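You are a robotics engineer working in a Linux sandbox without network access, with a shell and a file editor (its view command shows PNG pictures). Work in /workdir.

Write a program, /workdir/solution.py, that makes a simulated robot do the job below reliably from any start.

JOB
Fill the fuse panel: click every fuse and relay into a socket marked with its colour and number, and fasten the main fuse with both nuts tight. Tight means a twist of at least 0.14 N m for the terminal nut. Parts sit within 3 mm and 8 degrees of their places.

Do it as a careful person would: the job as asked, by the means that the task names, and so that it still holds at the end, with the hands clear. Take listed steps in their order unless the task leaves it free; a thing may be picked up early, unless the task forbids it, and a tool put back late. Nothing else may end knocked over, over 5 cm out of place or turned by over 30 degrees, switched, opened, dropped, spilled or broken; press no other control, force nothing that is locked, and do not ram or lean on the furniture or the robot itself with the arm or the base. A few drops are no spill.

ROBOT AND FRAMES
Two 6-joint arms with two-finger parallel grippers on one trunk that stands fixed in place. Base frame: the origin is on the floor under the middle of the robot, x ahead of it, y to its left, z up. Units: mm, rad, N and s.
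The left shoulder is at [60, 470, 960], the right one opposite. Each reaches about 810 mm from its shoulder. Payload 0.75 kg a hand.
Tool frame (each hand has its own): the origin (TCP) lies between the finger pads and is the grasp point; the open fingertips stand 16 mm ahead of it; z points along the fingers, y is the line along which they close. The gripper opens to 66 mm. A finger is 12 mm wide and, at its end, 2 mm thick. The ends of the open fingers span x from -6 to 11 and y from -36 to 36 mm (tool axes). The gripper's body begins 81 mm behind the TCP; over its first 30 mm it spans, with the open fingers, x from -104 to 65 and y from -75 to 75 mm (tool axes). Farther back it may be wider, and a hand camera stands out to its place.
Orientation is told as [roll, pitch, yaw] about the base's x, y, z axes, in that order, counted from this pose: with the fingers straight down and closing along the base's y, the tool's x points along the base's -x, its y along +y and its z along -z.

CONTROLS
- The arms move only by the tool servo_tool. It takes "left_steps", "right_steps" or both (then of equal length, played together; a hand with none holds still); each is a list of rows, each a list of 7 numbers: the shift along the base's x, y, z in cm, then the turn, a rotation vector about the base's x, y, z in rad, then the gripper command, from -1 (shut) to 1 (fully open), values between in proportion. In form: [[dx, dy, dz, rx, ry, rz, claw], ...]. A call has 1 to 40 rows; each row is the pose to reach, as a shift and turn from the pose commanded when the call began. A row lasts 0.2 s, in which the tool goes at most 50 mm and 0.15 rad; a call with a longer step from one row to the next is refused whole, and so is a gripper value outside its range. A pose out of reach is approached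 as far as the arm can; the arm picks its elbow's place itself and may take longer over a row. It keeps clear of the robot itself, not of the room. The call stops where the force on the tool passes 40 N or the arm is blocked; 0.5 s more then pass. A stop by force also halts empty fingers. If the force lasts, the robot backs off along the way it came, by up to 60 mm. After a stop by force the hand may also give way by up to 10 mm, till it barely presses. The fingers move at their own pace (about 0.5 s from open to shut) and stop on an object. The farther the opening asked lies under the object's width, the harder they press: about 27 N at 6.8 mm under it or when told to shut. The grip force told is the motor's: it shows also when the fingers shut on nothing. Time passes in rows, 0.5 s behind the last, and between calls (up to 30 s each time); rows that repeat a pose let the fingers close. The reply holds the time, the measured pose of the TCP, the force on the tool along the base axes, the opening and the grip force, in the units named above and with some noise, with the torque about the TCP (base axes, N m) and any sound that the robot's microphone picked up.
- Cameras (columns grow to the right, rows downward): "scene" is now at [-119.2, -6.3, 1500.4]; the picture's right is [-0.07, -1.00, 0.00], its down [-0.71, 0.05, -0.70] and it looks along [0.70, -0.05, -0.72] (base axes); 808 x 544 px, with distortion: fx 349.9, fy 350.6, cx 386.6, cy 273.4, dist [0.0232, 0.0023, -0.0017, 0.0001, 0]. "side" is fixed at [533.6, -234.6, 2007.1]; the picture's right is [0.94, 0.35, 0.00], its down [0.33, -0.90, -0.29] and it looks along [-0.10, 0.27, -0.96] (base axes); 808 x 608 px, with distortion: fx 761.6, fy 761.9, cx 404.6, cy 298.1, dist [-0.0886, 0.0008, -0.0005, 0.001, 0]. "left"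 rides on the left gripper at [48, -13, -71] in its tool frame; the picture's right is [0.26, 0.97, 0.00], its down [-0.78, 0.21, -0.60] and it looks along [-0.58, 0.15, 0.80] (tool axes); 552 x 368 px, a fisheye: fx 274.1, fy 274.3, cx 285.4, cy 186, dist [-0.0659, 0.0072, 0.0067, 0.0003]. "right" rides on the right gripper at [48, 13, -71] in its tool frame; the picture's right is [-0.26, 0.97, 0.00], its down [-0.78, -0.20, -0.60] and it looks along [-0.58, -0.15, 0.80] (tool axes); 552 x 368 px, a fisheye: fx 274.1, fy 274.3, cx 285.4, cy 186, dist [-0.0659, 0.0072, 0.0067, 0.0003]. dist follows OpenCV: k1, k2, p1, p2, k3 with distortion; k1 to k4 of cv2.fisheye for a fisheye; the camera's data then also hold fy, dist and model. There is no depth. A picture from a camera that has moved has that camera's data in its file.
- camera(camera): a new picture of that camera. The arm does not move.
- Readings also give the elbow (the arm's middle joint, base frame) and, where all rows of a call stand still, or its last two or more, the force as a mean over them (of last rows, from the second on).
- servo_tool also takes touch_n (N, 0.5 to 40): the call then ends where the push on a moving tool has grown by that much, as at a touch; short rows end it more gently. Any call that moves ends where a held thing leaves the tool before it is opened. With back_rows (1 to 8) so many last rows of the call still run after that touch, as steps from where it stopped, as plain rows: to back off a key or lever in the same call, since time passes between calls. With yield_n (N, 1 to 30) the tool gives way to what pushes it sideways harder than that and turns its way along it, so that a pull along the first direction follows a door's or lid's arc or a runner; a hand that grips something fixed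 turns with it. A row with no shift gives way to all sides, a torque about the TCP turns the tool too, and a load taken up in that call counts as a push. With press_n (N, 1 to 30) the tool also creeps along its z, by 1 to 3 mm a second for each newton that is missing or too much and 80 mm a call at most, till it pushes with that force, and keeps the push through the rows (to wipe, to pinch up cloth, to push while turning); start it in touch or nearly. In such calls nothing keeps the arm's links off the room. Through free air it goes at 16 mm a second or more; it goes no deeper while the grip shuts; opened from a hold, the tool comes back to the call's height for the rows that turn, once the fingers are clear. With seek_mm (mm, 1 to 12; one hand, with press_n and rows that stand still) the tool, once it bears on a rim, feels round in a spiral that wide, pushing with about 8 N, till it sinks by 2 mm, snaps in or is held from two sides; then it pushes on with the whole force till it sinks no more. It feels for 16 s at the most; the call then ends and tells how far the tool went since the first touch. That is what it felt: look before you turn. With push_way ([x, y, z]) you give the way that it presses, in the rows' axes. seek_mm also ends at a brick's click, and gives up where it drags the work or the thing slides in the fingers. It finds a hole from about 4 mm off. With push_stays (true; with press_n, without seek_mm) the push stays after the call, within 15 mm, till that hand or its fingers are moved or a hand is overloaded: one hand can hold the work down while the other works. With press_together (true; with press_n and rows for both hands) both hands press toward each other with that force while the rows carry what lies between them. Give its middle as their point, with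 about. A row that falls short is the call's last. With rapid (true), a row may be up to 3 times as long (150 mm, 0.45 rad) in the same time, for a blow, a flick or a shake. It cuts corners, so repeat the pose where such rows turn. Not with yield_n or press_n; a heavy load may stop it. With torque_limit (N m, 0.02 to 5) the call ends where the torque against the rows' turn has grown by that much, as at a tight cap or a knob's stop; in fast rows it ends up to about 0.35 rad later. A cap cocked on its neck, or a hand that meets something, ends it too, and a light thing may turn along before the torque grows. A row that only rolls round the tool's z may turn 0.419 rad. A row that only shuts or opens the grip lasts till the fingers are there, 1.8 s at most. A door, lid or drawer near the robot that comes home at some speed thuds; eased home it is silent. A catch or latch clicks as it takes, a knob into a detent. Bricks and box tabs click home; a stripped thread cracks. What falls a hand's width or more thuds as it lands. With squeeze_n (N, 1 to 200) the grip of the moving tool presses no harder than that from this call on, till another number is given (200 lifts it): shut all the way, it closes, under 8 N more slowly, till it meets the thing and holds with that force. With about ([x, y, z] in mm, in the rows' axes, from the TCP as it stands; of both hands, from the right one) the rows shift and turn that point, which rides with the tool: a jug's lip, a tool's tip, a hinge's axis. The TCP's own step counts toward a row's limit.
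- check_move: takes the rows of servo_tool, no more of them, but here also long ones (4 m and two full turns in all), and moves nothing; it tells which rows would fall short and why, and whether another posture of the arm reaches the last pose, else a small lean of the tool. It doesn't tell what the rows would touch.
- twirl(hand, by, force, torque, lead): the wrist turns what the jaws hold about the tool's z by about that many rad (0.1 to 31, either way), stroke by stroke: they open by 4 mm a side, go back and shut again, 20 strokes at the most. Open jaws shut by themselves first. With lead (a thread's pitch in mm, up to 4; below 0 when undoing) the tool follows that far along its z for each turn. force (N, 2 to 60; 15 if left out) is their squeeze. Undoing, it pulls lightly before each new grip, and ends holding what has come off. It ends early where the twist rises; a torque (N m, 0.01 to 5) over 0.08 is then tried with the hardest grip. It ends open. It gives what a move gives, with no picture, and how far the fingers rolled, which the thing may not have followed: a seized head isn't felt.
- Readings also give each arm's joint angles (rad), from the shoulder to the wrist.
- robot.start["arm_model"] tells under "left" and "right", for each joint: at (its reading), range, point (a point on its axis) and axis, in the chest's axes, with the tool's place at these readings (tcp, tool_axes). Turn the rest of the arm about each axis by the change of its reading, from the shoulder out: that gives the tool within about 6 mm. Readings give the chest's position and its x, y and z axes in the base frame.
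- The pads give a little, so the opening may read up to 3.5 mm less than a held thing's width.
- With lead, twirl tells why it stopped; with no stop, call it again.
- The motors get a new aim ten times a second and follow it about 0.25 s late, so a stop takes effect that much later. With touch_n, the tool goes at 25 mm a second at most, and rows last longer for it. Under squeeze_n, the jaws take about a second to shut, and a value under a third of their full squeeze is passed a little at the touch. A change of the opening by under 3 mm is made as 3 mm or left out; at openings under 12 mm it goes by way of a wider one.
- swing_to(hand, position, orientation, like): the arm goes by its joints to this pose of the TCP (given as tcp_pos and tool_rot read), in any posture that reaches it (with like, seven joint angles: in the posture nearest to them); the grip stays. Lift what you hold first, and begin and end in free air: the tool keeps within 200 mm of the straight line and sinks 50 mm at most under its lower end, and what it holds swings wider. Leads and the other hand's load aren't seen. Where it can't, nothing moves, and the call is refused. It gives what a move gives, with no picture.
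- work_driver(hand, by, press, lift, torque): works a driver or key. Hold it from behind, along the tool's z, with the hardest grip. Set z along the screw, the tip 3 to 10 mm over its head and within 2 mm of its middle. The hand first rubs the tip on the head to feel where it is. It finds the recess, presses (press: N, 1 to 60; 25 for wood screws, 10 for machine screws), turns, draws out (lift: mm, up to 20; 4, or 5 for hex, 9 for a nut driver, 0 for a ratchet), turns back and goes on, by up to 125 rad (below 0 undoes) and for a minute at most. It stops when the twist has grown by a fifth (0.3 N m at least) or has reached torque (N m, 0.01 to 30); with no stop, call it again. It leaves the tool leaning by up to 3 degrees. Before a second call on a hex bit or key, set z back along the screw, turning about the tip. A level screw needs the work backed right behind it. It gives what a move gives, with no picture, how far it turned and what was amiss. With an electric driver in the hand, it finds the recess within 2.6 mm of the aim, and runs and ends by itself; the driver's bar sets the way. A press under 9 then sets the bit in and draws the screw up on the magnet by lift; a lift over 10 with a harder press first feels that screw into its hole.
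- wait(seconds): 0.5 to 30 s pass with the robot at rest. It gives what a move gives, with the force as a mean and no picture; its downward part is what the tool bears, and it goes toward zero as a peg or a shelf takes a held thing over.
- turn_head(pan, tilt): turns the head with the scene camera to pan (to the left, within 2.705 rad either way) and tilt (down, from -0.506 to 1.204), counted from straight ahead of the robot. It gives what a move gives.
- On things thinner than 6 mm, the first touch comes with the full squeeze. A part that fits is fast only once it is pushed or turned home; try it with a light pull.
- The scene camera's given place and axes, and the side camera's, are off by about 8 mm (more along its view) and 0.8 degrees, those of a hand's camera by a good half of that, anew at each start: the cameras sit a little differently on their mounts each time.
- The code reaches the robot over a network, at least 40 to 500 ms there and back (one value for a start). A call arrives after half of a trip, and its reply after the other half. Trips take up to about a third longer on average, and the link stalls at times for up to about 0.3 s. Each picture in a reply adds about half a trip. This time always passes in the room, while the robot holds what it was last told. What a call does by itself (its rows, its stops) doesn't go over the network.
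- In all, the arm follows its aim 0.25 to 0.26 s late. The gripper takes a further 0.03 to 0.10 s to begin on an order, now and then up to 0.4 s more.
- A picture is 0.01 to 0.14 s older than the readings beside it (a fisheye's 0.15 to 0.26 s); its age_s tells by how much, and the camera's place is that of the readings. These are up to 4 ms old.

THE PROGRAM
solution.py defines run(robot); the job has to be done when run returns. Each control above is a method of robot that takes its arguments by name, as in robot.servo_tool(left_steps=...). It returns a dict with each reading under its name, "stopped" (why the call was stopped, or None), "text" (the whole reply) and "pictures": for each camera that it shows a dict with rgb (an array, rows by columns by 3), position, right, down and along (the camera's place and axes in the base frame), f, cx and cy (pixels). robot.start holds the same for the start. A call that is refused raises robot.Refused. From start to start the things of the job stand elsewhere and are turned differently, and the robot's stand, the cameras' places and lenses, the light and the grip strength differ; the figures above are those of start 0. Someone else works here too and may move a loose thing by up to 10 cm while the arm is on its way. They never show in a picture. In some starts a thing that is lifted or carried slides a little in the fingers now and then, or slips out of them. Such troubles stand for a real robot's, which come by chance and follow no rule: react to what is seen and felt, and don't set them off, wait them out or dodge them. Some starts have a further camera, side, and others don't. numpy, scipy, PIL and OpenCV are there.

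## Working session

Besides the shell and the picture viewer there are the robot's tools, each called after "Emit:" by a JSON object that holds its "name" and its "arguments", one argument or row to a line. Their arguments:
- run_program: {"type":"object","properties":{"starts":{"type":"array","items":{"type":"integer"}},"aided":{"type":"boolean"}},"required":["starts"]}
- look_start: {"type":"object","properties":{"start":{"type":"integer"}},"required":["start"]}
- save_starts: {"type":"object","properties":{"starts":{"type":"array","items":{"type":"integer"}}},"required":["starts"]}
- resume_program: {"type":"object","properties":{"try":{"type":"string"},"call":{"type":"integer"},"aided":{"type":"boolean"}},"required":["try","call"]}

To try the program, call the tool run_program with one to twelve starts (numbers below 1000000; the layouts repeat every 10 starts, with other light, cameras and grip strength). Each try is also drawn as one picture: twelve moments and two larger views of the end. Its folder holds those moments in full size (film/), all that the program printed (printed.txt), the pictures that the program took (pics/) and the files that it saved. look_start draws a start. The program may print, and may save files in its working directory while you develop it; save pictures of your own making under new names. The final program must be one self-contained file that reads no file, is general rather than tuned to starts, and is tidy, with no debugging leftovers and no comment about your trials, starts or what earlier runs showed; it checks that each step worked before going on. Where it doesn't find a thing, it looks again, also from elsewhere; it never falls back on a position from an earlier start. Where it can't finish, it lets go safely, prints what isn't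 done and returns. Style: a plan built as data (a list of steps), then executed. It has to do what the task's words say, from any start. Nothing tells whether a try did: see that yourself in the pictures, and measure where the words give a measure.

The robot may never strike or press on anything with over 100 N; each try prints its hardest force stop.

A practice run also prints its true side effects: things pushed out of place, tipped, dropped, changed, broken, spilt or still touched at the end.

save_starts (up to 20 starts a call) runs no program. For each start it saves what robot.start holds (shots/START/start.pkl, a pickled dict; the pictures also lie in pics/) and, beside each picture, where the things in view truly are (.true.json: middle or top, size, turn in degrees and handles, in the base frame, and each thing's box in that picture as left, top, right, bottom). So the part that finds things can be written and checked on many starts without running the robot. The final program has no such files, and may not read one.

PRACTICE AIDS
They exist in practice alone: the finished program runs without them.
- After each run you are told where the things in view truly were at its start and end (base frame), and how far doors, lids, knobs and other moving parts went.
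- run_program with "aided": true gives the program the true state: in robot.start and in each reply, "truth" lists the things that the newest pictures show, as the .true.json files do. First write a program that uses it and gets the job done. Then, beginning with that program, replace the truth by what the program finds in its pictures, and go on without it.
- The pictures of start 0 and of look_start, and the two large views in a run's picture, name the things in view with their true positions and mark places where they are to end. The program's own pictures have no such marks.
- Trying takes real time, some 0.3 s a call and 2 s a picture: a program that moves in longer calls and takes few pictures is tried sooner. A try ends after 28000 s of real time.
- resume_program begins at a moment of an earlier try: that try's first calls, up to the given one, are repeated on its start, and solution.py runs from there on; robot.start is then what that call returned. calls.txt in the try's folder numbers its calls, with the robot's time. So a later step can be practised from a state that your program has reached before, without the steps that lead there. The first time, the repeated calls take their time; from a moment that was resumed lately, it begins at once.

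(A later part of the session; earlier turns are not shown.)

```bash
cd /workdir && cat src/a_geo.py src/b_model.py src/d_arm.py
```

```text
import contextlib
import functools
import itertools

import cv2
import numpy as np
from scipy import ndimage
from scipy.optimize import least_squares
from scipy.spatial.transform import Rotation

# ----------------------------------------------------------------------------------------------
# Geometry. Poses are 4 x 4 matrices. "World" is the panel's frame: its origin is the middle of
# the panel's top, x runs from the blade row to the relay row, z is up. Units: mm, rad, N.
# ----------------------------------------------------------------------------------------------

EX, EY, EZ = np.eye(3)
DOWN = np.diag([-1.0, 1.0, -1.0])
norm = np.linalg.norm


def pose(R=None, p=(0, 0, 0)):
    T = np.eye(4)
    if R is not None:
        T[:3, :3] = R
    T[:3, 3] = p
    return T


def poses(R, p):
    T = np.tile(np.eye(4), (len(R), 1, 1))
    T[:, :3, :3], T[:, :3, 3] = R, p
    return T


def shift(*p):
    return pose(None, np.ravel(p))


def inv(T):
    return pose(T[:3, :3].T, -T[:3, :3].T @ T[:3, 3])


def rot(vector):
    return cv2.Rodrigues(np.asarray(vector, float))[0]


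def rotvec(R):
    return Rotation.from_matrix(R[:3, :3]).as_rotvec()


def rx(a):
    return rot((a, 0, 0))


def ry(a):
    return rot((0, a, 0))


def rz(a):
    return rot((0, 0, a))


def apply(T, P):
    return np.asarray(P, float) @ T[:3, :3].T + T[:3, 3]


def apply_each(T, P):
    """The points in each of a stack of poses."""
    return P @ np.swapaxes(T[:, :3, :3], 1, 2) + T[:, None, :3, 3]


def twist(x):
    return pose(rot(x[3:6]), x[:3])


def untwist(T):
    return np.r_[T[:3, 3], rotvec(T)]


def adjoint(T):
    """Takes a small motion (shift, turn) from a frame to the frame that this one has the pose T in."""
    R = T[:3, :3]
    return np.block([[R, np.cross(T[:3, 3], R.T).T], [0 * R, R]])


def blend(A, B, t):
    return pose(A[:3, :3] @ rot(t * rotvec(A[:3, :3].T @ B[:3, :3])), A[:3, 3] * (1 - t) + B[:3, 3] * t)


def unit(v):
    return np.asarray(v, float) / (norm(v, axis=-1, keepdims=True) + 1e-12)


def wrap(a, period=2 * np.pi):
    return (a + period / 2) % period - period / 2


def heading(v):
    return np.arctan2(v[1], v[0])


def nearest_rotation(M):
    u, _, vt = np.linalg.svd(np.asarray(M, float))
    return u @ vt


def first(items):
    return items[0]


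def leaning(azimuth, lean, camera_low=True):
    """Tool axes for fingers that point down, tipped by `lean` so that the wrist lies toward `azimuth`."""
    return rz(azimuth + np.pi) @ ry(-lean) @ rz(0 if camera_low else np.pi) @ DOWN


class Trouble(Exception):
    """A step did not come off; the text says what was seen or felt."""


class OutOfReach(Trouble):
    """A part cannot be got at as things stand."""


# ----------------------------------------------------------------------------------------------
# Dimensions of the panel, the parts and the gripper.
# ----------------------------------------------------------------------------------------------

BENCH = -30.0
HOLDER_TOP = -11.0
# The two wooden holders: size of the top, and middles of the slots in it.
HOLDERS = (((210.0, 112.0), [(x, y) for x in (35.8, -20.2, -76.2) for y in (40, 0, -40) if (x, y) != (35.8, -40)]),
           ((210.0, 134.0), []))

# Size of each body. A part's own frame has its origin under the middle of the body, as it is fitted.
BODY = {"blade": (29.0, 9.0, 21.5), "cartridge": (15.0, 12.0, 28.0), "relay": (26.0, 22.0, 24.0),
        "main": (17.0, 25.0, 14.0), "nut": (18.0, 18.0, 14.0)}
PINS = {"blade": 12.5, "cartridge": 0.0, "relay": 12.0, "main": 0.0, "nut": 0.0}
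SUNK = {"cartridge": 14.0, "relay": 12.0}        # how deep they stand in the tray
POCKET = {"blade": 7.0, "cartridge": 11.0, "relay": 3.0}

# Kind, socket middle and label middle.
SOCKETS = ([("blade", (-47.6, 105.25 - 29 * i), (-72.0, 105.3 - 29 * i)) for i in range(8)]
           + [("cartridge", (7.25, 107.7 - 29 * i), (-11.2, 107.7 - 29 * i)) for i in range(5)]
           + [("relay", (59.15, 84.7 - 54 * i), (36.17, 84.65 - 54 * i)) for i in range(4)])
LABELS = [(*label, 15.1, 24.1) for _, _, label in SOCKETS] + [(-14.7, -73.0, 9.1, 44.1)]
STUDS = np.array([(5.1, -48.1), (5.1, -98.1)])
STUD_TOP, COLLAR_TOP = 20.0, 5.0
MAIN_HOME = pose(rz(np.pi / 2), (*STUDS.mean(0), 3.0))
NUT_START, NUT_SEAT = 12.8, 7.0             # height of a nut where its thread takes, and where it is down
TIGHT = 0.17                                # N m

# Sections of a finger along the tool's z: z, x from, x to, y from, y to (y outward from the tip's face).
FINGER = np.array([(16, -2.5, 7.5, 0.0, 1.7), (-20, -15.7, 15.0, 3.7, 17.3), (-40, -23.0, 20.0, 5.8, 25.0),
                   (-47, -26.0, 29.0, 6.0, 27.0), (-60, -29.0, 31.0, 6.0, 28.0), (-81, -21.0, 23.0, 6.0, 28.0)])
FINGERTIP = np.array([2.5, 0.0, 16.0])
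FULL_OPENING = 66.0


def lines(spec):
    """Turns (from, to, outward, count) into an array of (point, tangent, outward) along edges."""
    out = []
    for a, b, outward, count in spec:
        a, b = np.array(a, float), np.array(b, float)
        out += [[a + (b - a) * (i + 0.5) / count, unit(b - a), outward] for i in range(count)]
    return np.array(out, float).reshape(-1, 3, 3)


def moved(T, edges):
    return np.stack([apply(T, edges[:, 0]), edges[:, 1] @ T[:3, :3].T, edges[:, 2] @ T[:3, :3].T], 1)


def rectangle(x, y, length, width, sign=1):
    spec = []
    for s in (-1, 1):
        u, v = x + s * length / 2, y + s * width / 2
        spec.append(((u, y - 0.4 * width, 0), (u, y + 0.4 * width, 0), (s * sign, 0, 0), max(2, round(width / 4))))
        spec.append(((x - 0.4 * length, v, 0), (x + 0.4 * length, v, 0), (0, s * sign, 0), max(2, round(length / 4))))
    return lines(spec)


def circle(x, y, z, radius, count):
    """Edge points of a level circle; a negative radius makes it a hole."""
    a = np.arange(count) * 2 * np.pi / count
    out = np.c_[np.cos(a), np.sin(a), 0 * a]
    return np.stack([(x, y, z) + radius * out, np.cross(EZ, out), out], 1)


LABEL_EDGES = np.concatenate([rectangle(*label) for label in LABELS])
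SOCKET_EDGES = [rectangle(*middle, BODY[kind][0] + 0.55, BODY[kind][1] + 0.55, -1) for kind, middle, _ in SOCKETS]


def finger_edges(opening):
    """The straight edges of both fingers that outline them for the hand's camera."""
    spec = []
    for s in (-1, 1):
        y = s * (opening / 2 + 0.05)
        near, far = np.array([7.43, y, 16.0]), np.array([-2.41, y, 16.0])
        outer = near + s * 1.6 * EY
        back, front = np.array([-0.366, s * 0.104, -1]), np.array([0.205, s * 0.433, -1])
        spec += [(far + 2 * back, far + 50 * back, (0, -s, 0), 14),
                 (outer + 2 * front, outer + 30 * front, (0, s, 0.3), 12),
                 (near - 2 * EX, far + 1.5 * EX, (0, -s, 0), 6)]
    return lines(spec)


def finger_points(opening, heights, across=2):
    """Points on the outline of the fingers: array of (finger, height, point, xyz)."""
    x0, x1, y0, y1 = (np.interp(-heights, -FINGER[:, 0], FINGER[:, k])[:, None] for k in range(1, 5))
    t = np.linspace(0, 1, across)
    u, v = np.r_[t, t, 0, 1], np.r_[0 * t, 0 * t + 1, 0.5, 0.5]
    x, y = x0 + (x1 - x0) * u, opening / 2 + y0 + (y1 - y0) * v
    return np.array([np.stack([x, s * y, heights[:, None] + 0 * x], -1) for s in (-1, 1)])


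# ----------------------------------------------------------------------------------------------
# One arm: kinematics, self-calibration, and moves that make up for sag and friction.
# ----------------------------------------------------------------------------------------------

JOINTS = [0, 1, 3, 4, 5, 6]
MAX_REACH = 592.0


class Kinematics:
    """Waist, shoulder, elbow and a roll-pitch-roll wrist; all angles are zero with the arm straight up."""

    def __init__(self, model, chest):
        points, tip = np.array(model["point"])[JOINTS] + chest, np.array(model["tcp"]) + chest
        self.shoulder = points[1]
        self.links = norm(np.diff([points[1], points[2], points[4], tip], axis=0), axis=1)
        q = self.inverse(pose(nearest_rotation(np.array(model["tool_axes"]).T), tip))
        sign = np.sign((self.jacobian(q)[3:].T * np.array(model["axis"])[JOINTS]).sum(1))
        zero = np.array(model["at"])[JOINTS] - sign * q
        self.limits = np.sort((np.array(model["range"])[JOINTS] - zero[:, None]) * sign[:, None], 1)

    def chain(self, q):
        R, p, axes, points = np.eye(3), self.shoulder, [], []
        for angle, axis, length in zip(q, (EZ, EY, EY, EZ, EY, EZ), (0, self.links[0], 0, self.links[1], 0, self.links[2])):
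            axes.append(R @ axis)
            points.append(p)
            R = R @ rot(axis * angle)
            p = p + R[:, 2] * length
        return pose(R, p), np.array(axes), np.array(points)

    def forward(self, q):
        return self.chain(q)[0]

    def jacobian(self, q):
        T, axes, points = self.chain(q)
        return np.vstack([np.cross(axes, T[:3, 3] - points).T, axes.T])

    def wrist(self, T):
        return T[..., :3, 3] - T[..., :3, 2] * self.links[2] - self.shoulder

    def inverse(self, T):
        """Joint angles for a pose, or for each of a stack of poses."""
        (x, y, z), (a, b) = np.moveaxis(self.wrist(T), -1, 0), self.links[:2]
        waist = np.arctan2(y, x)
        elbow = np.arccos(np.clip((x * x + y * y + z * z - a * a - b * b) / (2 * a * b), -1, 1))
        lift = np.arctan2(np.hypot(x, y), z) - np.arctan2(b * np.sin(elbow), a + b * np.cos(elbow))
        forearm = Rotation.from_euler("ZY", np.stack([waist, lift + elbow], -1)).as_matrix()
        M = np.swapaxes(forearm, -1, -2) @ T[..., :3, :3]
        return np.stack([waist, lift, elbow, np.arctan2(M[..., 1, 2], M[..., 0, 2]),
                         np.arccos(np.clip(M[..., 2, 2], -1, 1)), np.arctan2(M[..., 2, 1], -M[..., 2, 0])], -1)

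    def reach(self, q):
        a, b = self.links[:2]
        return np.sqrt(a * a + b * b + 2 * a * b * np.cos(np.maximum(q[..., 2], 0)))

    def weight(self, q):
        """Rough torque of the arm's own weight on each joint, N m."""
        T, axes, points = self.chain(q)
        masses = ((2, (points[1] + points[2]) / 2, 0.8), (3, (points[2] + points[4]) / 2, 0.75),
                  (6, apply(T, (-15, 0, -115)), 0.9))
        torque = np.zeros(6)
        for carried_by, middle, mass in masses:
            torque[:carried_by] += (axes * np.cross(middle - points, -9.81e-3 * mass * EZ)).sum(1)[:carried_by]
        return torque


class Arm:
    def __init__(self, robot, side):
        self.robot, self.side = robot, side
        self.sign = 1 if side == "left" else -1
        start = robot.start
        self.kin = Kinematics(start["arm_model"][side], np.array(start["chest position"]))
        self.note(start)
        self.given_mount = inv(self.read) @ View(start["pictures"][side]).given
        self.command, self.claw = self.read, 1.0
        self.rest = pose(DOWN, (380, 500 * self.sign, 1020))
        self.base = np.eye(4)               # the panel in the robot's base frame, as this arm has it
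        self.offsets = np.zeros(6)          # true joint angles less those that are read
        self.hand = np.eye(4)               # the true tool frame in that of the arm's model
        self.mount = self.given_mount       # the camera in the tool's frame
        self.local = np.eye(4)              # what the latest picture adds to the calibration
        self.sightings, self.finger_fit = [], None
        self.neutral = None                 # the panel's grey in this hand's camera
        self.load = None                    # the part in the hand
        self.lags = []
        self.sag = np.array([0, 0.002, 0.004, 0.01, 0.01, 0.01])
        self.band = np.array([0.004, 0.013, 0.008, 0.003, 0.003, 0.005])
        self.bias = np.zeros(6)

    # -- readings

    def note(self, reply):
        self.reply = reply
        R = Rotation.from_euler("xyz", reply[self.side + "_tool_rot"]).as_matrix() @ DOWN
        self.read = pose(R, reply[self.side + "_tcp_pos"])
        self.opening = reply[self.side + "_opening"]
        self.force = np.array(reply.get(self.side + "_mean force", reply[self.side + "_contact_force"]), float)

    @property
    def q(self):
        return self.kin.inverse(self.read)

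    @property
    def shoulder(self):
        return apply(inv(self.base), self.kin.shoulder)

    def tool_at(self, q):
        return inv(self.base) @ self.kin.forward(q + self.offsets) @ self.hand @ self.local

    @property
    def tool(self):
        return self.tool_at(self.q)

    def joints_for(self, T):
        return self.kin.inverse(self.base @ T @ inv(self.hand @ self.local)) - self.offsets

    def slack(self, T):
        """How far a pose lies inside the arm's reach and joint ranges, in mm or their like."""
        q = self.joints_for(T)
        stretch = np.maximum(self.kin.reach(q), norm(self.kin.wrist(self.base @ T), axis=-1) - 4)
        ranges = np.minimum(q - self.kin.limits[:, 0], self.kin.limits[:, 1] - q).min(-1) - 0.08
        return np.min([MAX_REACH - stretch, 150 * ranges, 150 * (q[..., 4] - 0.3), stretch - 230], 0)

    # -- pictures

    def look(self):
        view = View(self.robot.camera(camera=self.side)["pictures"][self.side])
        self.read = view.given @ inv(self.given_mount)
        view.q, view.opening, view.bare, view.neutral = self.q, self.opening, view.hidden, self.neutral
        self.locate(view)
        return view

    def locate(self, view):
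        """Gives a picture its pose in the world and masks the fingers in it."""
        view.tool, view.mount = self.tool_at(view.q), self.mount
        view.T = inv(view.tool @ self.mount)
        view.hidden = view.bare.copy()
        for finger in apply(inv(self.mount), finger_points(view.opening, FINGER[:, 0])[:, :, :4]):
            for a, b in zip(finger, finger[1:]):
                view.hidden |= view.cover(np.r_[a, b])

    def calibrate(self, base_guess):
        """Panel pose, joint offsets, hand and camera mount from all sightings of the panel and of the fingers."""
        prior = 1 / np.r_[40, 40, 30, 0.004, 0.004, 0.15, [0.035] * 6, [1.3] * 3, [0.004] * 3, [5.0] * 3, [0.008] * 3]
        self.local, one = np.eye(4), np.eye(6)
        for _ in range(6):
            now = np.r_[untwist(inv(base_guess) @ self.base), self.offsets, untwist(self.hand),
                        untwist(self.mount @ inv(self.given_mount))]
            blocks = []
            for q, camera, root in self.sightings:
                tool, J = self.tool_at(q), self.kin.jacobian(q + self.offsets)
                J = np.kron(np.eye(2), (self.base @ tool)[:3, :3].T) @ J
                blocks.append(root @ np.c_[-adjoint(inv(tool)), J, one, one, untwist(inv(tool) @ camera @ inv(self.mount))])
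            if self.finger_fit:
                seen, root = self.finger_fit
                blocks.append(root @ np.c_[np.zeros((6, 18)), one, untwist(seen @ inv(self.mount))])
            rows = np.concatenate([block / (1 + block[:, -1] @ block[:, -1] / 12) ** 0.25 for block in blocks])
            step = np.linalg.lstsq(np.r_[rows[:, :-1], np.diag(prior)], np.r_[rows[:, -1], -prior * now], rcond=None)[0]
            self.base, self.offsets = self.base @ twist(step[:6]), self.offsets + step[6:12]
            self.hand, self.mount = self.hand @ twist(step[12:18]), twist(step[18:]) @ self.mount
        return np.sqrt(np.mean(rows[:, -1] ** 2))

    # -- moves

    def play(self, commands, opening=None, **options):
        """Sends commanded poses (base frame) as rows; returns why the arm stopped, or None."""
        if opening is not None:
            self.claw = float(np.clip(2 * opening / FULL_OPENING - 1, -1, 1))
        for first in range(0, len(commands), 40):
            batch = commands[first:first + 40]
            rows = [[*(T[:3, 3] - self.command[:3, 3]) / 10, *rotvec(T[:3, :3] @ self.command[:3, :3].T), self.claw]
                    for T in batch]
            reply = self.robot.servo_tool(**{self.side + "_steps": [[float(v) for v in row] for row in rows]}, **options)
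            self.command = batch[-1]
            self.note(reply)
            if reply["stopped"]:
                self.command = self.read
                return reply["stopped"]
        return None

    def anchor(self):
        """Makes the commanded pose a known one that holds the arm where it is."""
        command = self.kin.forward(self.q + self.lead(self.q, 0))
        angles = Rotation.from_matrix(command[:3, :3] @ DOWN).as_euler("xyz")
        self.note(self.robot.swing_to(hand=self.side, position=command[:3, 3].tolist(), orientation=angles.tolist(),
                                      like=self.reply[self.side + "_joint angles"]))
        self.command = command

    def lead(self, q, way):
        """By how much the command has to lead each joint that moves that way."""
        return self.bias - self.sag * self.kin.weight(q) + self.band * way

    def learn(self, way):
        """Refits sag and friction to the lag of those joints that have just moved a clear way."""
        q = self.q
        self.lags = self.lags[-60:] + [(self.kin.weight(q), way, self.kin.inverse(self.command) - q)]
        weight, ways, lag = (np.array(column) for column in zip(*self.lags))
        for j in range(6):
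            use = ways[:, j] != 0
            A = np.c_[np.ones(use.sum()), -weight[use, j], ways[use, j]] / 0.003
            prior = np.diag([1 / 0.004, 1 / (0.003 if j < 3 else 0.02), 1 / 0.003])
            guess = prior @ (0, 0.002, (0.004, 0.013, 0.008, 0.003, 0.003, 0.005)[j])
            fit = np.linalg.lstsq(np.r_[A, prior], np.r_[lag[use, j] / 0.003, guess], rcond=None)[0]
            self.bias[j], self.sag[j], self.band[j] = fit[0], fit[1], max(fit[2], 0.001)

    def follow(self, path, speed, opening=None):
        """Runs through joint angles (as read) at `speed` mm a row, leading each joint by its sag and friction."""
        path = np.array([self.q] + list(path))
        tools = [self.kin.forward(q) for q in path]
        cost = [max(norm(B[:3, 3] - A[:3, 3]) / speed, norm(rotvec(inv(A) @ B)) / min(0.13, speed / 200), 1e-6)
                for A, B in zip(tools, tools[1:])]
        along = np.r_[0, np.cumsum(cost)]
        marks = np.linspace(0, along[-1], int(np.ceil(along[-1])) + 1)[1:]
        if along[-1] > 1.5:
            marks = np.r_[marks[:-1], along[-1] - 0.3, along[-1]]
        lag = self.kin.inverse(self.command) - path[0]
        previous, run, commands = path[0], np.zeros(6), []
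        for mark in marks:
            q = np.array([np.interp(mark, along, column) for column in path.T])
            run = np.where((q - previous) * run < 0, 0, run) + q - previous
            lag = lag + self.lead(q, 0) - self.lead(previous, 0)
            lag = lag + np.clip(self.lead(q, np.sign(run)) - lag, -6 * np.abs(q - previous), 6 * np.abs(q - previous))
            commands.append(self.kin.forward(q + lag))
            previous = q
        stopped = self.play(self.spaced(commands), opening)
        if stopped:
            self.anchor()
            raise Trouble(f"the {self.side} arm was stopped: {stopped}")
        return np.sign(run) * (np.abs(run) > 0.03)

    def spaced(self, commands):
        """Adds rows where a step would be longer than allowed."""
        out, last = [], self.command
        for T in commands:
            count = int(np.ceil(max(norm(T[:3, 3] - last[:3, 3]) / 48, norm(rotvec(inv(last) @ T)) / 0.145, 1e-9)))
            out += [blend(last, T, (i + 1) / count) for i in range(count)]
            last = T
        return out

    def line(self, A, B):
        count = int(max(norm(B[:3, 3] - A[:3, 3]) / 12, norm(rotvec(inv(A) @ B)) / 0.08)) + 1
        return [self.joints_for(blend(A, B, (i + 1) / count)) for i in range(count)]

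    def glide(self, T, speed, opening=None):
        """Moves the tool along a straight line to a world pose."""
        self.follow(self.line(self.tool, T), speed, opening)

    def arc(self, a, b):
        count = int(np.abs(b - a).max() / 0.03) + 1
        return [a + (b - a) * (i + 1) / count for i in range(count)]

    def grip(self, opening):
        if self.play([self.command] * 2, opening):
            self.anchor()
```

```bash
cd /workdir && cat src/i_move.py src/k_job.py
```

```text
# ----------------------------------------------------------------------------------------------
# Getting about over the bench, and places to look from.
# ----------------------------------------------------------------------------------------------

def raised(arm, T, points, floor):
    """The pose lifted till these points of the hand are above `floor`, and drawn in as far as the reach demands."""
    lifted = shift(0, 0, max(0.0, floor - apply(T, points)[:, 2].min())) @ T
    inward = unit((arm.shoulder - T[:3, 3]) * (1, 1, 0))
    tries = np.array([shift(inward * d) @ lifted for d in range(0, 80, 2)])
    return tries[np.argmax(np.minimum(arm.slack(tries), min(0.0, arm.slack(T))))]


def travel(arm, room, T, opening=None):
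    """Goes up, across by the joints and down to a pose, no higher than the things on the way demand."""
    arm.local, load = np.eye(4), arm.load
    points = np.concatenate([hand_points(arm, width) for width in (arm.opening, opening or arm.opening)])
    if load:
        points = np.r_[points, apply(load.H, load.points(6))]
    for floor in (room.unseen + 14, 28, 40, 55, 80, 120):
        A, B = (raised(arm, end, points, max(floor, room.unseen + 14)) for end in (arm.tool, T))
        across = arm.arc(arm.joints_for(A), arm.joints_for(B))
        P = apply_each(np.array([arm.tool_at(q) for q in across]), points)
        if room.gaps(P, load).min() > 12 and P[..., 2].min() > room.unseen + 6:
            break
    arm.learn(arm.follow(arm.line(arm.tool, A) + across + arm.line(B, T), 28 if load else 38, opening))


def vantages(arm, room, target, distance):
    """Tool poses that put the target in the clear half of the hand camera's picture, and what each costs."""
    toward, ray = heading(arm.shoulder - target), unit(arm.mount[:3, 2] + (0.25, 0, 0.1))
    R = np.array([leaning(toward + swing, lean, low) for swing in np.arange(-1.2, 1.3, 0.3)
                  for lean in np.arange(0.05, 1.2, 0.15) for low in (True, False)])
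    scales = np.array([1.0, 1.2, 1.5, 1.9])
    T = np.concatenate([poses(R, target - R @ (arm.mount[:3, 3] + distance * scale * ray)) for scale in scales])
    cost = np.repeat(2 * np.log(scales), len(R)) + 4 * (1 + (T[:, :3, :3] @ ray)[:, 2])
    P = apply_each(T, hand_points(arm, FULL_OPENING))
    free = (P[..., 2].min(1) > room.unseen + 15) & (room.gaps(P, most=21).min(1) > 20)
    ok = free & (arm.slack(T) > 8) & (np.abs(arm.joints_for(T)[:, 3]) < 2)
    return T[ok], cost[ok]


def vantage(arm, room, target, distance, unlike=()):
    """A handy pose to look at the target from, its camera away from the given places if that can be."""
    T, cost = vantages(arm, room, np.asarray(target, float), distance)
    if not len(T):
        return None, np.inf
    cost = cost + 0.12 * np.abs(arm.joints_for(T) - arm.q).max(1)
    for eye in unlike:
        cost = cost + 2 * np.exp(-norm((T @ arm.mount)[:, :3, 3] - eye, axis=1) / 50)
    return T[cost.argmin()], cost.min()


# ----------------------------------------------------------------------------------------------
# The job: looking.
# ----------------------------------------------------------------------------------------------

class Eyes:
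    """Keeps the picture of the bench up to date."""

    def __init__(self, robot):
        self.robot = robot
        self.arms = [Arm(robot, "left"), Arm(robot, "right")]
        self.room = Room()
        self.panel_guess = None             # the panel's pose as the scene camera has it
        self.busy = None                    # the arm that is over the bench
        self.views = []                     # the pictures of the latest search

    def withdraw(self, arm):
        travel(arm, self.room, inv(arm.base) @ arm.rest, None if arm.load else FULL_OPENING)

    def use(self, arm):
        """Sends the other arm back to its resting place."""
        if self.busy not in (None, arm):
            self.withdraw(self.busy)
        self.busy = arm

    def spot_panel(self):
        for pan, tilt in ((None, None), (0.15, 0.85), (-0.3, 0.85), (0.5, 0.85)):
            if pan is not None:
                self.robot.turn_head(pan=pan, tilt=tilt)
            score, T = find_panel(View(self.robot.camera(camera="scene")["pictures"]["scene"]))
            if score > 0.45:
                return T
        raise Trouble("the panel is not to be seen")

    def find_panel(self):
        for arm in self.arms:
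            arm.anchor()
            arm.learn(arm.follow(arm.arc(arm.q, arm.joints_for(arm.rest)), 38, FULL_OPENING))
        self.panel_guess = self.spot_panel()
        for arm in self.arms:
            arm.base = self.panel_guess

    def follow_panel(self, M):
        """Moves the world with the panel, whose pose has become M; what stands beside the panel stays behind."""
        B = pose(rz(heading(M[:3, 0])), M[:3, 3] * (1, 1, 0))
        self.panel_guess = self.panel_guess @ B
        for arm in self.arms:
            arm.base = arm.base @ B
        for view in self.views:
            view.T = view.T @ B
        self.room.area, *self.room.holders = (solid.at(inv(B)) for solid in [self.room.area, *self.room.holders])
        for part in self.room.parts:
            if part.T is not None and self.room.height(part.middle) < -1:
                part.T = inv(B) @ part.T

    def recheck_panel(self, arm):
        """Looks at the panel from above; if it is not where it was, finds it again from afar."""
        for afar in (False, True):
            if afar:
                self.withdraw(arm)
                self.follow_panel(inv(self.panel_guess) @ self.spot_panel())
            travel(arm, self.room, vantage(arm, self.room, (0, 0, 0), 170)[0])
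            if self.look(arm).placed:
                return
        raise Trouble("the panel is not to be made out")

    def calibrate(self, side):
        """Looks at the panel in postures as unlike each other as can be, till the arm knows where its hand is."""
        arm = self.arms[side == "right"]
        self.use(arm)
        views = []
        while len(arm.sightings) < 9 and len(views) < 16:
            count = len(arm.sightings)
            target = np.array([25 * np.cos(2.4 * len(views)), 20 * arm.sign + 45 * np.sin(2.4 * len(views)), 0])
            T, cost = vantages(arm, self.room, target, 160 if count < 4 else 135)
            q = arm.joints_for(T) * (6, 4, 3, 1.5, 1.5, 0.5)
            if views:
                known = np.array([view.q for view in views]) * (6, 4, 3, 1.5, 1.5, 0.5)
                cost = 0.35 * cost - norm(q[:, None] - known, axis=2).min(1)
            travel(arm, self.room, T[cost.argmin()], (FULL_OPENING, 16.0)[len(views) % 2])
            views.append(arm.look())
            near, turn = (14, 0.04) if count == 0 else (5, 0.025) if count < 4 else (2, 0.01)
            fit = fit_panel(arm, views[-1], [near] * 3 + [turn] * 3, wide=True)
            if fit.support > 0.5 and fit.good > 80:
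                record_sighting(arm, views[-1], fit)
                arm.calibrate(self.panel_guess)
        if len(arm.sightings) < 6:
            raise Trouble(f"the {side} camera does not make out the panel")
        fit_fingers(arm, views)
        arm.calibrate(self.panel_guess)
        for view in views:
            arm.locate(view)
        arm.neutral = panel_grey(views)
        for view in views:
            view.neutral = arm.neutral
        self.views += views

    def read_labels(self):
        """Reads what belongs in each socket; that is also the list of the parts to look for."""
        self.room.labels, self.views = read_labels(self.views), []
        self.room.parts = [Part(kind, colour) for (kind, _, _), colour in zip(SOCKETS, self.room.labels)]
        self.room.parts += [Part("main", "black"), Part("nut", "brass"), Part("nut", "brass")]

    def look(self, arm):
        """Takes a picture and sets it, and the hand's pose, right by the panel if that shows."""
        view = arm.look()
        if arm.load:
            arm.load.T = view.tool @ arm.load.H
        solids = self.room.solids()[2:]
        fit = fit_panel(arm, view, [1.5] * 3 + [0.006] * 3, solids)
        if fit.seen > 35 and fit.support < 0.6:
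            wide = fit_panel(arm, view, [6] * 3 + [0.03] * 3, solids, wide=True)
            fit = wide if wide.good > 1.3 * fit.good else fit
        view.placed = fit.good > 30 and fit.support > (0.55 if fit.good > 60 else 0.85)
        view.misplaced = fit.seen > 150 and fit.support < 0.35
        if view.placed:
            tool, M = view.tool @ inv(fit.X), view.tool @ fit.X @ inv(view.tool)
            if self.room.unseen and fit.good > 60 and len(arm.sightings) < 30:
                record_sighting(arm, view, fit)
                arm.calibrate(self.panel_guess)
            elif fit.good > 150 and norm(fit.X[:3, 3]) > 2.5:
                self.follow_panel(M)
            arm.local = arm.local @ inv(arm.tool_at(view.q)) @ tool
            arm.locate(view)
        return view

    def scan(self, arm, P, times=2, distance=190.0):
        """Takes pictures till each of these points of the bench has shown in `times` of them, or cannot."""
        eyes, counts = [], np.zeros(len(P))
        while (counts < times).any():
            wanting = P[counts < times]
            nearest = wanting[np.argmin(arm.sign * wanting[:, 1] + 0.3 * np.abs(wanting[:, 0]))]
            T, _ = vantage(arm, self.room, wanting[norm(wanting - nearest, axis=1) < 130].mean(0), distance, eyes)
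            gained = np.zeros(len(P), bool)
            if T is not None:
                self.use(arm)
                travel(arm, self.room, T, FULL_OPENING)
                self.views.append(self.look(arm))
                eyes.append(self.views[-1].eye)
                gained = shows(self.views[-1], P, self.room.supports()[1:])
            counts += gained
            counts[~gained & (norm(P - nearest, axis=1) < 45)] += 1

    def survey(self, middle=(0, 0), radius=np.inf, distance=190.0):
        """Looks over the bench round a place, each arm on its side."""
        P = apply(self.room.area.T, ground(np.arange(-160, 161, 20), np.arange(-400, 401, 20), 0)).reshape(-1, 3)
        P[:, 2] = self.room.height(P) + 9
        P = P[norm(P[:, :2] - middle[:2], axis=1) < radius]
        self.views, split = [], 0 if radius > 200 else -1000 * np.sign(middle[1] + 40)
        for arm in sorted(self.arms, key=lambda arm: arm is not self.busy):
            self.scan(arm, P[arm.sign * (P[:, 1] - split) > 0], 2, distance)

    def find_parts(self):
        for distance in (190, 150):
            self.survey(distance=distance)
            self.take_stock([part for part in self.room.parts if part.T is None], LIKELY)
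            if len(self.room.holders) == 2 and all(part.T is not None for part in self.room.parts):
                break
        self.room.unseen = 0.0

    def check_holders(self):
        """Finds the holders or sets their places right; what stands on a holder goes with it."""
        room = self.room
        for sign in (1, -1):
            old = next((holder for holder in room.holders if holder.T[1, 3] * sign > 0), None)
            new, fit = fit_holder(old, self.views, [room.panel]) if old else (None, None)
            if old is None or (fit.seen > 300 and fit.support < 0.28):
                new = find_holder(self.views, sign, room)
            elif fit.good < 100:
                new = None
            if new and old:
                M = min((new.T @ pose(rz(turn)) @ inv(old.T) for turn in (0, np.pi)), key=lambda M: -M[0, 0])
                for part in self.loose():
                    if part.T is not None and old.distance(part.middle * (1, 1, 0) + BENCH * EZ) < 1:
                        part.T = M @ part.T
            if new:
                room.holders = [holder for holder in room.holders if holder is not old] + [new]

    def loose(self):
        return [part for part in self.room.parts if part.home is None and part.H is None]

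    def take_stock(self, wanted, least):
        """Brings the places of things up to date. A wanted part must show; another is kept unless it shows elsewhere."""
        self.check_holders()
        unsure = {}
        for part in sorted(self.loose(), key=lambda part: list(SOLIDS).index(part.kind)):
            views = [] if part.T is None else self.views_of(part)
            if part.T is None or ((views or part in wanted) and not self.track(part, views)):
                unsure[part], part.T = part.T, None
        for part in unsure:
            detect(part, self.views, self.room, SURE, thorough=False)
        for part, T in unsure.items():
            if part.T is None and part in wanted:
                detect(part, self.views, self.room, least)
        for part, T in unsure.items():
            if part.T is None and part not in wanted and T is not None:
                part.T = T if self.room.vacant((T @ SOLIDS[part.kind][0].T)[:3, 3], part) else None

    def views_of(self, part):
        """The three nearest pictures in which most of the part shows."""
        P, solids = apply(part.T, part.points(6)), self.room.solids(part)
        clear = [view for view in self.views if shows(view, P[P[:, 2] > part.middle[2]], solids).mean() > 0.7]
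        return sorted(clear, key=lambda view: norm(view.eye - part.middle))[:3]

    def track(self, part, views, scale=1.0, least=0.55):
        """Refines the pose of a part that rests; False if the pictures do not bear it out."""
        doubt = np.multiply(LEVEL_DOUBT, (scale, scale, 1.3, 1, 1, scale))
        if not part.level:
            doubt[2:5] = 2 * scale, 0.05 * scale, 0.05 * scale
        T, fit = fit_part(part.kind, part.T, views, self.room.solids(part), shift(part.middle), doubt)
        if fit.good > least * (fit.seen + 5):
            part.T = T
        return part.T is T

    def find(self, part, near):
        """Looks for a part that may not be where it was thought to be, farther and farther round that place."""
        for radius, distance, least in ((45, 130, 0.82), (130, 170, 0.82), (np.inf, 190, 0.82), (np.inf, 150, LIKELY)):
            self.survey(near, radius, distance)
            self.take_stock([part], least)
            if part.T is not None:
                return
        raise Trouble(f"the {part.name} is not to be found")
```

```bash
cd /workdir && cat src/l_hands.py src/m_job.py
```

```text
# ----------------------------------------------------------------------------------------------
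# The job: handling.
# ----------------------------------------------------------------------------------------------

DITHER = (0.0, 0.0, 2.0, -2.0, 4.0, -4.0)   # where a part is offered from try to try, across the grip


def above(T, height):
    return shift(0, 0, height) @ T


def miss(arm, T):
    """Where the fingertips are, counted from where they are in the pose T."""
    return apply(arm.tool, FINGERTIP) - apply(T, FINGERTIP)


def apart(part, A, B):
    """The farthest that a corner of the part is moved from one pose to the other."""
    return norm(apply(A, part.points(99)) - apply(B, part.points(99)), axis=1).max()


class Hands(Eyes):
    """Picks parts up, puts them down and takes them to their places."""

    def roomy_opening(self, arm, T, part, width, least):
        """The widest handy opening for which the fingers have room round the part."""
        for gap in (9, 7, 5):
            if np.isfinite(self.room.crowding(arm, T[None], width + 2 * gap + 4, part)[0]):
                return width + 2 * gap
        return width + 2 * least

    def sight(self, arm, part, scale):
        """Measures a resting part from where the hand is; returns the picture, or None if the part lies otherwise."""
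        view, before, place = self.look(arm), part.T, part.middle
        if (self.track(part, [view], scale, 0.3 if part.elusive else 0.55)
                or detect(part, [view], self.room, SURE, thorough=False, near=place)):
            part.T = min(alike(part.kind, part.T), key=lambda T: apart(part, before, T))
            return view if apart(part, before, part.T) < 5 * scale + 2 else None
        self.find(part, place)
        part.elusive = norm(part.middle - place) < 4
        part.phantoms.append(place)
        return None

    def pick(self, part, leg):
        """Pinches the part and lifts it, unless a close look shows that the grasp has to be chosen anew."""
        arm, part.T = leg.arm, leg.source
        opening = self.roomy_opening(arm, part.T @ leg.G, part, leg.width, APPROACH_GAP)
        self.use(arm)
        travel(arm, self.room, above(part.T @ leg.G, 30), min(FULL_OPENING, opening + 12))
        if not self.sight(arm, part, 1.0):
            return
        arm.glide(above(part.T @ leg.G, 14), 10, opening)
        view = self.sight(arm, part, 0.4)
        if not view:
            return
        arm.glide(part.T @ leg.G, 5)
        if miss(arm, part.T @ leg.G)[2] > 1.5:
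            arm.glide(above(part.T @ leg.G, -1), 3)
        if norm(miss(arm, part.T @ leg.G)) > 4:
            raise Trouble(f"the fingers do not get down to the {part.name}")
        arm.grip(0)
        if abs(arm.opening + 1.2 - leg.width) > 3.5:
            felt = arm.opening
            arm.grip(opening)
            raise Trouble(f"the fingers closed to {felt:.0f} mm on the {part.name}")
        H = inv(arm.tool) @ part.T
        H = pose(rot(np.cross((H @ leg.G)[:3, 1], EY)), FINGERTIP) @ shift(-FINGERTIP) @ H
        part.H = shift(0, -apply(H @ leg.G, FINGERTIP)[1], 0) @ H
        part.arm, part.width, arm.load = arm, leg.width, part
        part.tries, part.phantoms, part.elusive = 0, [], False
        arm.glide(above(arm.tool, 28), 6)
        self.gauge(part, 0.15 if view.placed else 0.45)

    def gauge(self, part, trust=0.15):
        """Measures how a part sits in the hand, allowing for a slide in the fingers; returns the picture."""
        arm = part.arm
        if arm.opening < part.width / 2:
            raise Trouble(f"the {part.name} has left the fingers")
        view, solids = self.look(arm), self.room.solids(part)
        view.hidden = view.bare
        T, fit = fit_held(part, view, solids, trust)
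        if fit.support > 0.4:
            if part.kind == "cartridge" and upside_down(part, T, [view], solids):
                T = overturned(part, T)
            part.T, part.H = T, inv(view.tool) @ T
        return view

    def hover(self, part, target, height, allowance=2.5):
        """Holds the part so high over a pose and measures it there; False if its grip no longer suits that pose."""
        arm = part.arm
        for again in (False, True):
            travel(arm, self.room, above(target @ inv(part.H), height + 12))
            arm.glide(above(target @ inv(part.H), height), 8)
            if not self.gauge(part).misplaced or again:
                break
            self.recheck_panel(arm)
        tool = target @ inv(part.H)
        room_left = np.isfinite(self.room.crowding(arm, tool[None], part.width + 6, part, allowance)[0])
        return room_left and arm.slack(tool) > -3 * allowance

    def release(self, part):
        arm, part.T = part.arm, part.arm.tool @ part.H
        arm.load = part.arm = part.H = None
        arm.grip(self.roomy_opening(arm, arm.tool, part, part.width, RELEASE_GAP))
        arm.glide(above(arm.tool, 28), 8)

    def put_down(self, part, target, allowance=2.5):
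        arm = part.arm
        if self.hover(part, target, 8 + allowance, allowance):
            arm.glide(above(target @ inv(part.H), -0.5), 4)
            if miss(arm, target @ inv(part.H))[2] > 1.5:
                arm.glide(above(target @ inv(part.H), -2), 3)
            if miss(arm, target @ inv(part.H))[2] > 2 + allowance:
                self.room.blocked.append(target[:3, 3])
                raise Trouble(f"something is in the way under the {part.name}")
            self.release(part)
            part.T, part.level = shift((part.T - target)[:3, 3] * (1, 1, 0)) @ target, True

    def set_aside(self, part):
        """Puts a held part down in any free place, with as much room for the fingers as its grip allows."""
        faces = [face for face, _ in FACES[part.kind]]
        for some, allowance in ((faces[:1], 1.5), (faces[:1], 4), (faces, 4), (faces, 7), ([part.T[:3, :3]], 12)):
            stops = stops_for(self.room, part, some)
            legs, _ = cheapest(self.room, part, [part.hold(allowance)], stops, 0, len(stops), 1)
            if legs:
                return self.put_down(part, legs[0].target, allowance + 2)
        raise Trouble(f"there is no place to put the {part.name} down")

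    def drag(self, part, desperate):
        """Slides a part that cannot be pinched where it lies, with one fingertip on its top."""
        arm = min(self.arms, key=lambda arm: norm(arm.shoulder - part.middle))
        cost, tool, way = plan_drag(self.room, arm, part)
        if cost > (1000 if desperate else HOPELESS):
            raise OutOfReach(f"the fingers cannot get at the {part.name}")
        G = inv(part.T) @ tool
        self.use(arm)
        travel(arm, self.room, above(tool, 20), FULL_OPENING)
        if self.sight(arm, part, 1.0):
            tool = above(part.T @ G, -3.5)
            arm.glide(tool, 4)
            arm.follow(arm.line(tool, shift(way) @ tool), 6)
            part.T = shift(arm.tool[:3, 3] * (1, 1, 0) - tool[:3, 3] * (1, 1, 0)) @ part.T
            arm.glide(above(arm.tool, 22), 6)
            self.find(part, part.middle - way / 3)

    def back_off(self):
        """After a mishap: clears the hand, and looks for its part if that has been lost."""
        arm, part = self.busy, self.busy.load
        arm.anchor()
        place = apply(arm.tool, FINGERTIP)
        lost = part is not None and arm.opening < part.width / 2
        if lost:
            arm.load = part.arm = part.H = None
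        elif part is None and arm.claw == -1:
            arm.grip(arm.opening + 2 * RELEASE_GAP)
        arm.glide(raised(arm, above(arm.tool, 22), FINGERTIP[None], 15), 6)
        if lost:
            self.find(part, place)

    def bring(self, part, goals, finish, desperate):
        """Takes a part, leg by leg, till `finish` has left it in one of the goal poses."""
        reason, drags = f"no way was found for the {part.name}", 0
        for _ in range(24):
            if part.T is None:
                self.find(part, (0, 0))
            try:
                legs, _ = route(self.room, self.arms, part, goals)
                if legs is None and part.H is not None:
                    self.set_aside(part)
                elif legs is None:
                    drags += 1
                    if drags > 4:
                        raise OutOfReach(f"the {part.name} does not come within reach")
                    self.drag(part, desperate)
                elif part.H is None:
                    self.pick(part, legs[0])
                elif not legs[0].last:
                    self.put_down(part, legs[0].target)
                elif finish(part, legs[0].target):
                    return
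                elif part.tries >= 2 * len(DITHER) or (part.tries >= len(DITHER) and part.kind != "nut"):
                    self.set_aside(part)
            except OutOfReach:
                raise
            except Trouble as trouble:
                reason = str(trouble)
                self.back_off()
        raise Trouble(reason)

    def empty_hands(self):
        for arm, _ in itertools.product(self.arms, range(4)):
            part = arm.load
            if part:
                try:
                    self.set_aside(part)
                except Trouble:
                    self.back_off()


# ----------------------------------------------------------------------------------------------
# The job: fitting.
# ----------------------------------------------------------------------------------------------

DRIFT = {"blade": 0.0, "cartridge": 1.0, "relay": 0.7, "main": 0.0, "nut": 2.0}


def socket_pose(index):
    kind, middle, _ = SOCKETS[index]
    return shift(*middle, -POCKET[kind])


class Job(Hands):
    desperate = False                       # whether a part may be slid without knowing that it will help

    def fit_one(self, kind, colour, goal, finish):
        """Brings the handiest loose part of a kind and colour into a place."""
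        goals = alike(kind, goal)
        loose = [part for part in self.room.parts if (part.kind, part.colour) == (kind, colour) and part.home is None]
        if len(loose) > 1:
            loose.sort(key=lambda part: 2000 if part.T is None else min(1000, route(self.room, self.arms, part, goals)[1]))
        self.bring(loose[0], goals, finish, self.desperate)

    def offer(self, part, goal, height):
        """Lowers the part to this height over its goal: a little inward, as pressing carries the hand outward."""
        arm = part.arm
        inward, across = unit((arm.shoulder - goal[:3, 3]) * (1, 1, 0)), unit(np.cross(arm.tool[:3, 1], EZ))
        offset = DRIFT[part.kind] * inward + DITHER[part.tries % len(DITHER)] * across
        part.tries += 1
        arm.glide(shift(offset + height * EZ) @ goal @ inv(part.H), 4)

    def press(self, part, goal, force, **options):
        """Pushes the part down; returns how high it is left over its goal and whether it clicked."""
        arm = part.arm
        arm.play([arm.command] * (3 if options else 12), press_n=force, push_way=[0, 0, -1], **options)
        clicked = "snap" in str(arm.reply.get("heard", ""))
        arm.anchor()
        part.T = arm.tool @ part.H
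        return part.T[2, 3] - goal[2, 3], clicked

    def lift_off(self, part, goal, height):
        """Draws a part that has not gone in straight up again, and sees how the pushing has left it in the fingers."""
        arm = part.arm
        arm.glide(above(arm.tool, height + goal[2, 3] - (arm.tool @ part.H)[2, 3]), 5)
        self.gauge(part, 0.25)

    def click_in(self, part, goal):
        entry = POCKET[part.kind] + PINS[part.kind]
        contact = POCKET[part.kind] if part.kind == "cartridge" else PINS[part.kind]
        if not self.hover(part, goal, entry + 5):
            return False
        self.offer(part, goal, contact + 0.5)
        for force, options in ((20, {"seek_mm": 3}), (22, {}), (26, {"seek_mm": 2})):
            height, clicked = self.press(part, goal, force, **options)
            if clicked and height < 6:
                self.release(part)
                part.T = part.home = goal
                return True
            if height > contact - (4.5 if part.kind == "cartridge" else 3):
                break
        self.lift_off(part, goal, entry + 8)
        return False

    def plug(self, index):
        self.fit_one(SOCKETS[index][0], self.room.labels[index], socket_pose(index), self.click_in)

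    def lower_onto_studs(self, part, goal):
        """Lowers the main fuse or a nut over the studs and lets go once it has slid down them."""
        contact = STUD_TOP - goal[2, 3] - (2 if part.kind == "main" else 0)
        if not self.hover(part, goal, contact + 7):
            return False
        self.offer(part, goal, contact - 1)
        for _ in range(2):
            height, _ = self.press(part, goal, 8 if part.kind == "main" else 5, seek_mm=2.5)
            self.gauge(part)
            if norm((part.T - goal)[:2, 3]) > 2.7:
                break
            if height < 3 and (part.T - goal)[2, 3] < 3.5:
                self.release(part)
                part.T = part.home = goal
                return True
        self.lift_off(part, goal, contact + 10)
        return False

    def mount(self):
        self.fit_one("main", "black", MAIN_HOME, self.lower_onto_studs)

    def nut_on(self, stud):
        return next((part for part in self.room.parts if part.kind == "nut" and part.home is not None
                     and norm(part.home[:2, 3] - STUDS[stud]) < 5), None)

    def fasten(self, stud):
        """Puts a nut on a stud and turns it till it goes no lower and the fingers slip on it, stroke after stroke."""
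        if self.nut_on(stud) is None:
            self.fit_one("nut", "brass", shift(*STUDS[stud], NUT_START), self.lower_onto_studs)
        nut = self.nut_on(stud)
        arm, G, azimuths, opening = plan_strokes(self.room, self.arms, nut)
        ends = np.zeros((2, 3))             # what makes up for the arm's lag at either end of a stroke

        def tools(angles, lift=0.0):
            return [shift(*STUDS[stud], nut.T[2, 3] + lift) @ pose(rz(angle)) @ G for angle in angles]

        def swing(path, extra):
            arm.follow([arm.joints_for(shift(extra * k / (len(path) - 1)) @ T) for k, T in enumerate(path)], 26)

        self.use(arm)
        travel(arm, self.room, tools(azimuths, 15)[0], opening)
        self.look(arm)
        arm.glide(tools(azimuths)[0], 5)
        pitch, twists = abs(azimuths[-1] - azimuths[0]) / (2 * np.pi), []
        for stroke in range(int(2.2 * (NUT_START - NUT_SEAT) / pitch)):
            if stroke % 2 == 0:
                T, fit = fit_part("nut", nut.T, [self.look(arm)], self.room.solids(nut), nut.T, NUT_DOUBT)
                if fit.support > 0.45:
                    nut.T = nut.home = shift(*STUDS[stud], T[2, 3])
            arm.grip(0)
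            if not 15 < arm.opening < 26:
                raise Trouble(f"the fingers closed to {arm.opening:.0f} mm on the nut")
            swing(tools(azimuths), ends[1])
            twists.append(np.dot(arm.reply[arm.side + "_moment"], arm.read[:3, 2]) / arm.read[2, 2])
            arm.grip(opening)
            ends[1] = np.clip(ends[1] - 0.4 * miss(arm, tools(azimuths)[-1]), -8, 8)
            if nut.T[2, 3] < NUT_SEAT + 1 and len(twists) > 4 and np.sort(twists[-5:])[1] > TIGHT:
                arm.glide(above(arm.tool, 25), 8)
                return
            swing(tools(azimuths[::-1]), ends[0])
            ends[0] = np.clip(ends[0] - 0.4 * miss(arm, tools(azimuths)[0]), -8, 8)
        raise Trouble("the nut does not come tight")

    def clear_away(self):
        self.empty_hands()
        if self.busy:
            self.withdraw(self.busy)
        self.busy = None


# The job as stages: whether the later ones depend on it, and its steps as (text, action, arguments).
PLAN = [
    (True, [("find the panel", Job.find_panel)]),
    (True, [(f"calibrate the {side} arm", Job.calibrate, side) for side in ("left", "right")]),
    (True, [("read the labels", Job.read_labels)]),
    (True, [("find the parts", Job.find_parts)]),
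    (False, [(f"click a {SOCKETS[index][0]} into socket {index + 1}", Job.plug, index)
             for index in (*range(7, -1, -1), *range(16, 12, -1), *range(12, 7, -1))]),
    (True, [("put the main fuse on its studs", Job.mount)]),
    (False, [(f"fasten nut {stud + 1}", Job.fasten, stud) for stud in (0, 1)]),
]
LAST_STEP = ("clear the hands away", Job.clear_away)


def attempt(job, step):
    """Runs one step; returns None if it worked, else what went wrong, with the hands empty and clear."""
    _, action, *arguments = step
    try:
        action(job, *arguments)
        return None
    except (Trouble, job.robot.Refused) as trouble:
        for remedy in (job.back_off, job.empty_hands) if job.busy else ():
            with contextlib.suppress(Trouble, job.robot.Refused):
                remedy()
        return str(trouble)


def work_through(job, steps):
    """Tries the steps in turn, and those that fail again after the others; returns what is left, with the reasons."""
    undone = dict.fromkeys(steps)
    for turn in range(3):
        job.desperate = turn > 0
        undone = {step: reason for step in undone if (reason := attempt(job, step))}
    return undone


def run(robot):
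    job, undone, blocked = Job(robot), {}, False
    for vital, steps in PLAN:
        left = dict.fromkeys(steps, "an earlier step is missing") if blocked else work_through(job, steps)
        blocked = blocked or (vital and bool(left))
        undone |= left
    undone |= work_through(job, [LAST_STEP])
    for (text, *_), reason in undone.items():
        print(f"Not done: {text} ({reason}).")
```

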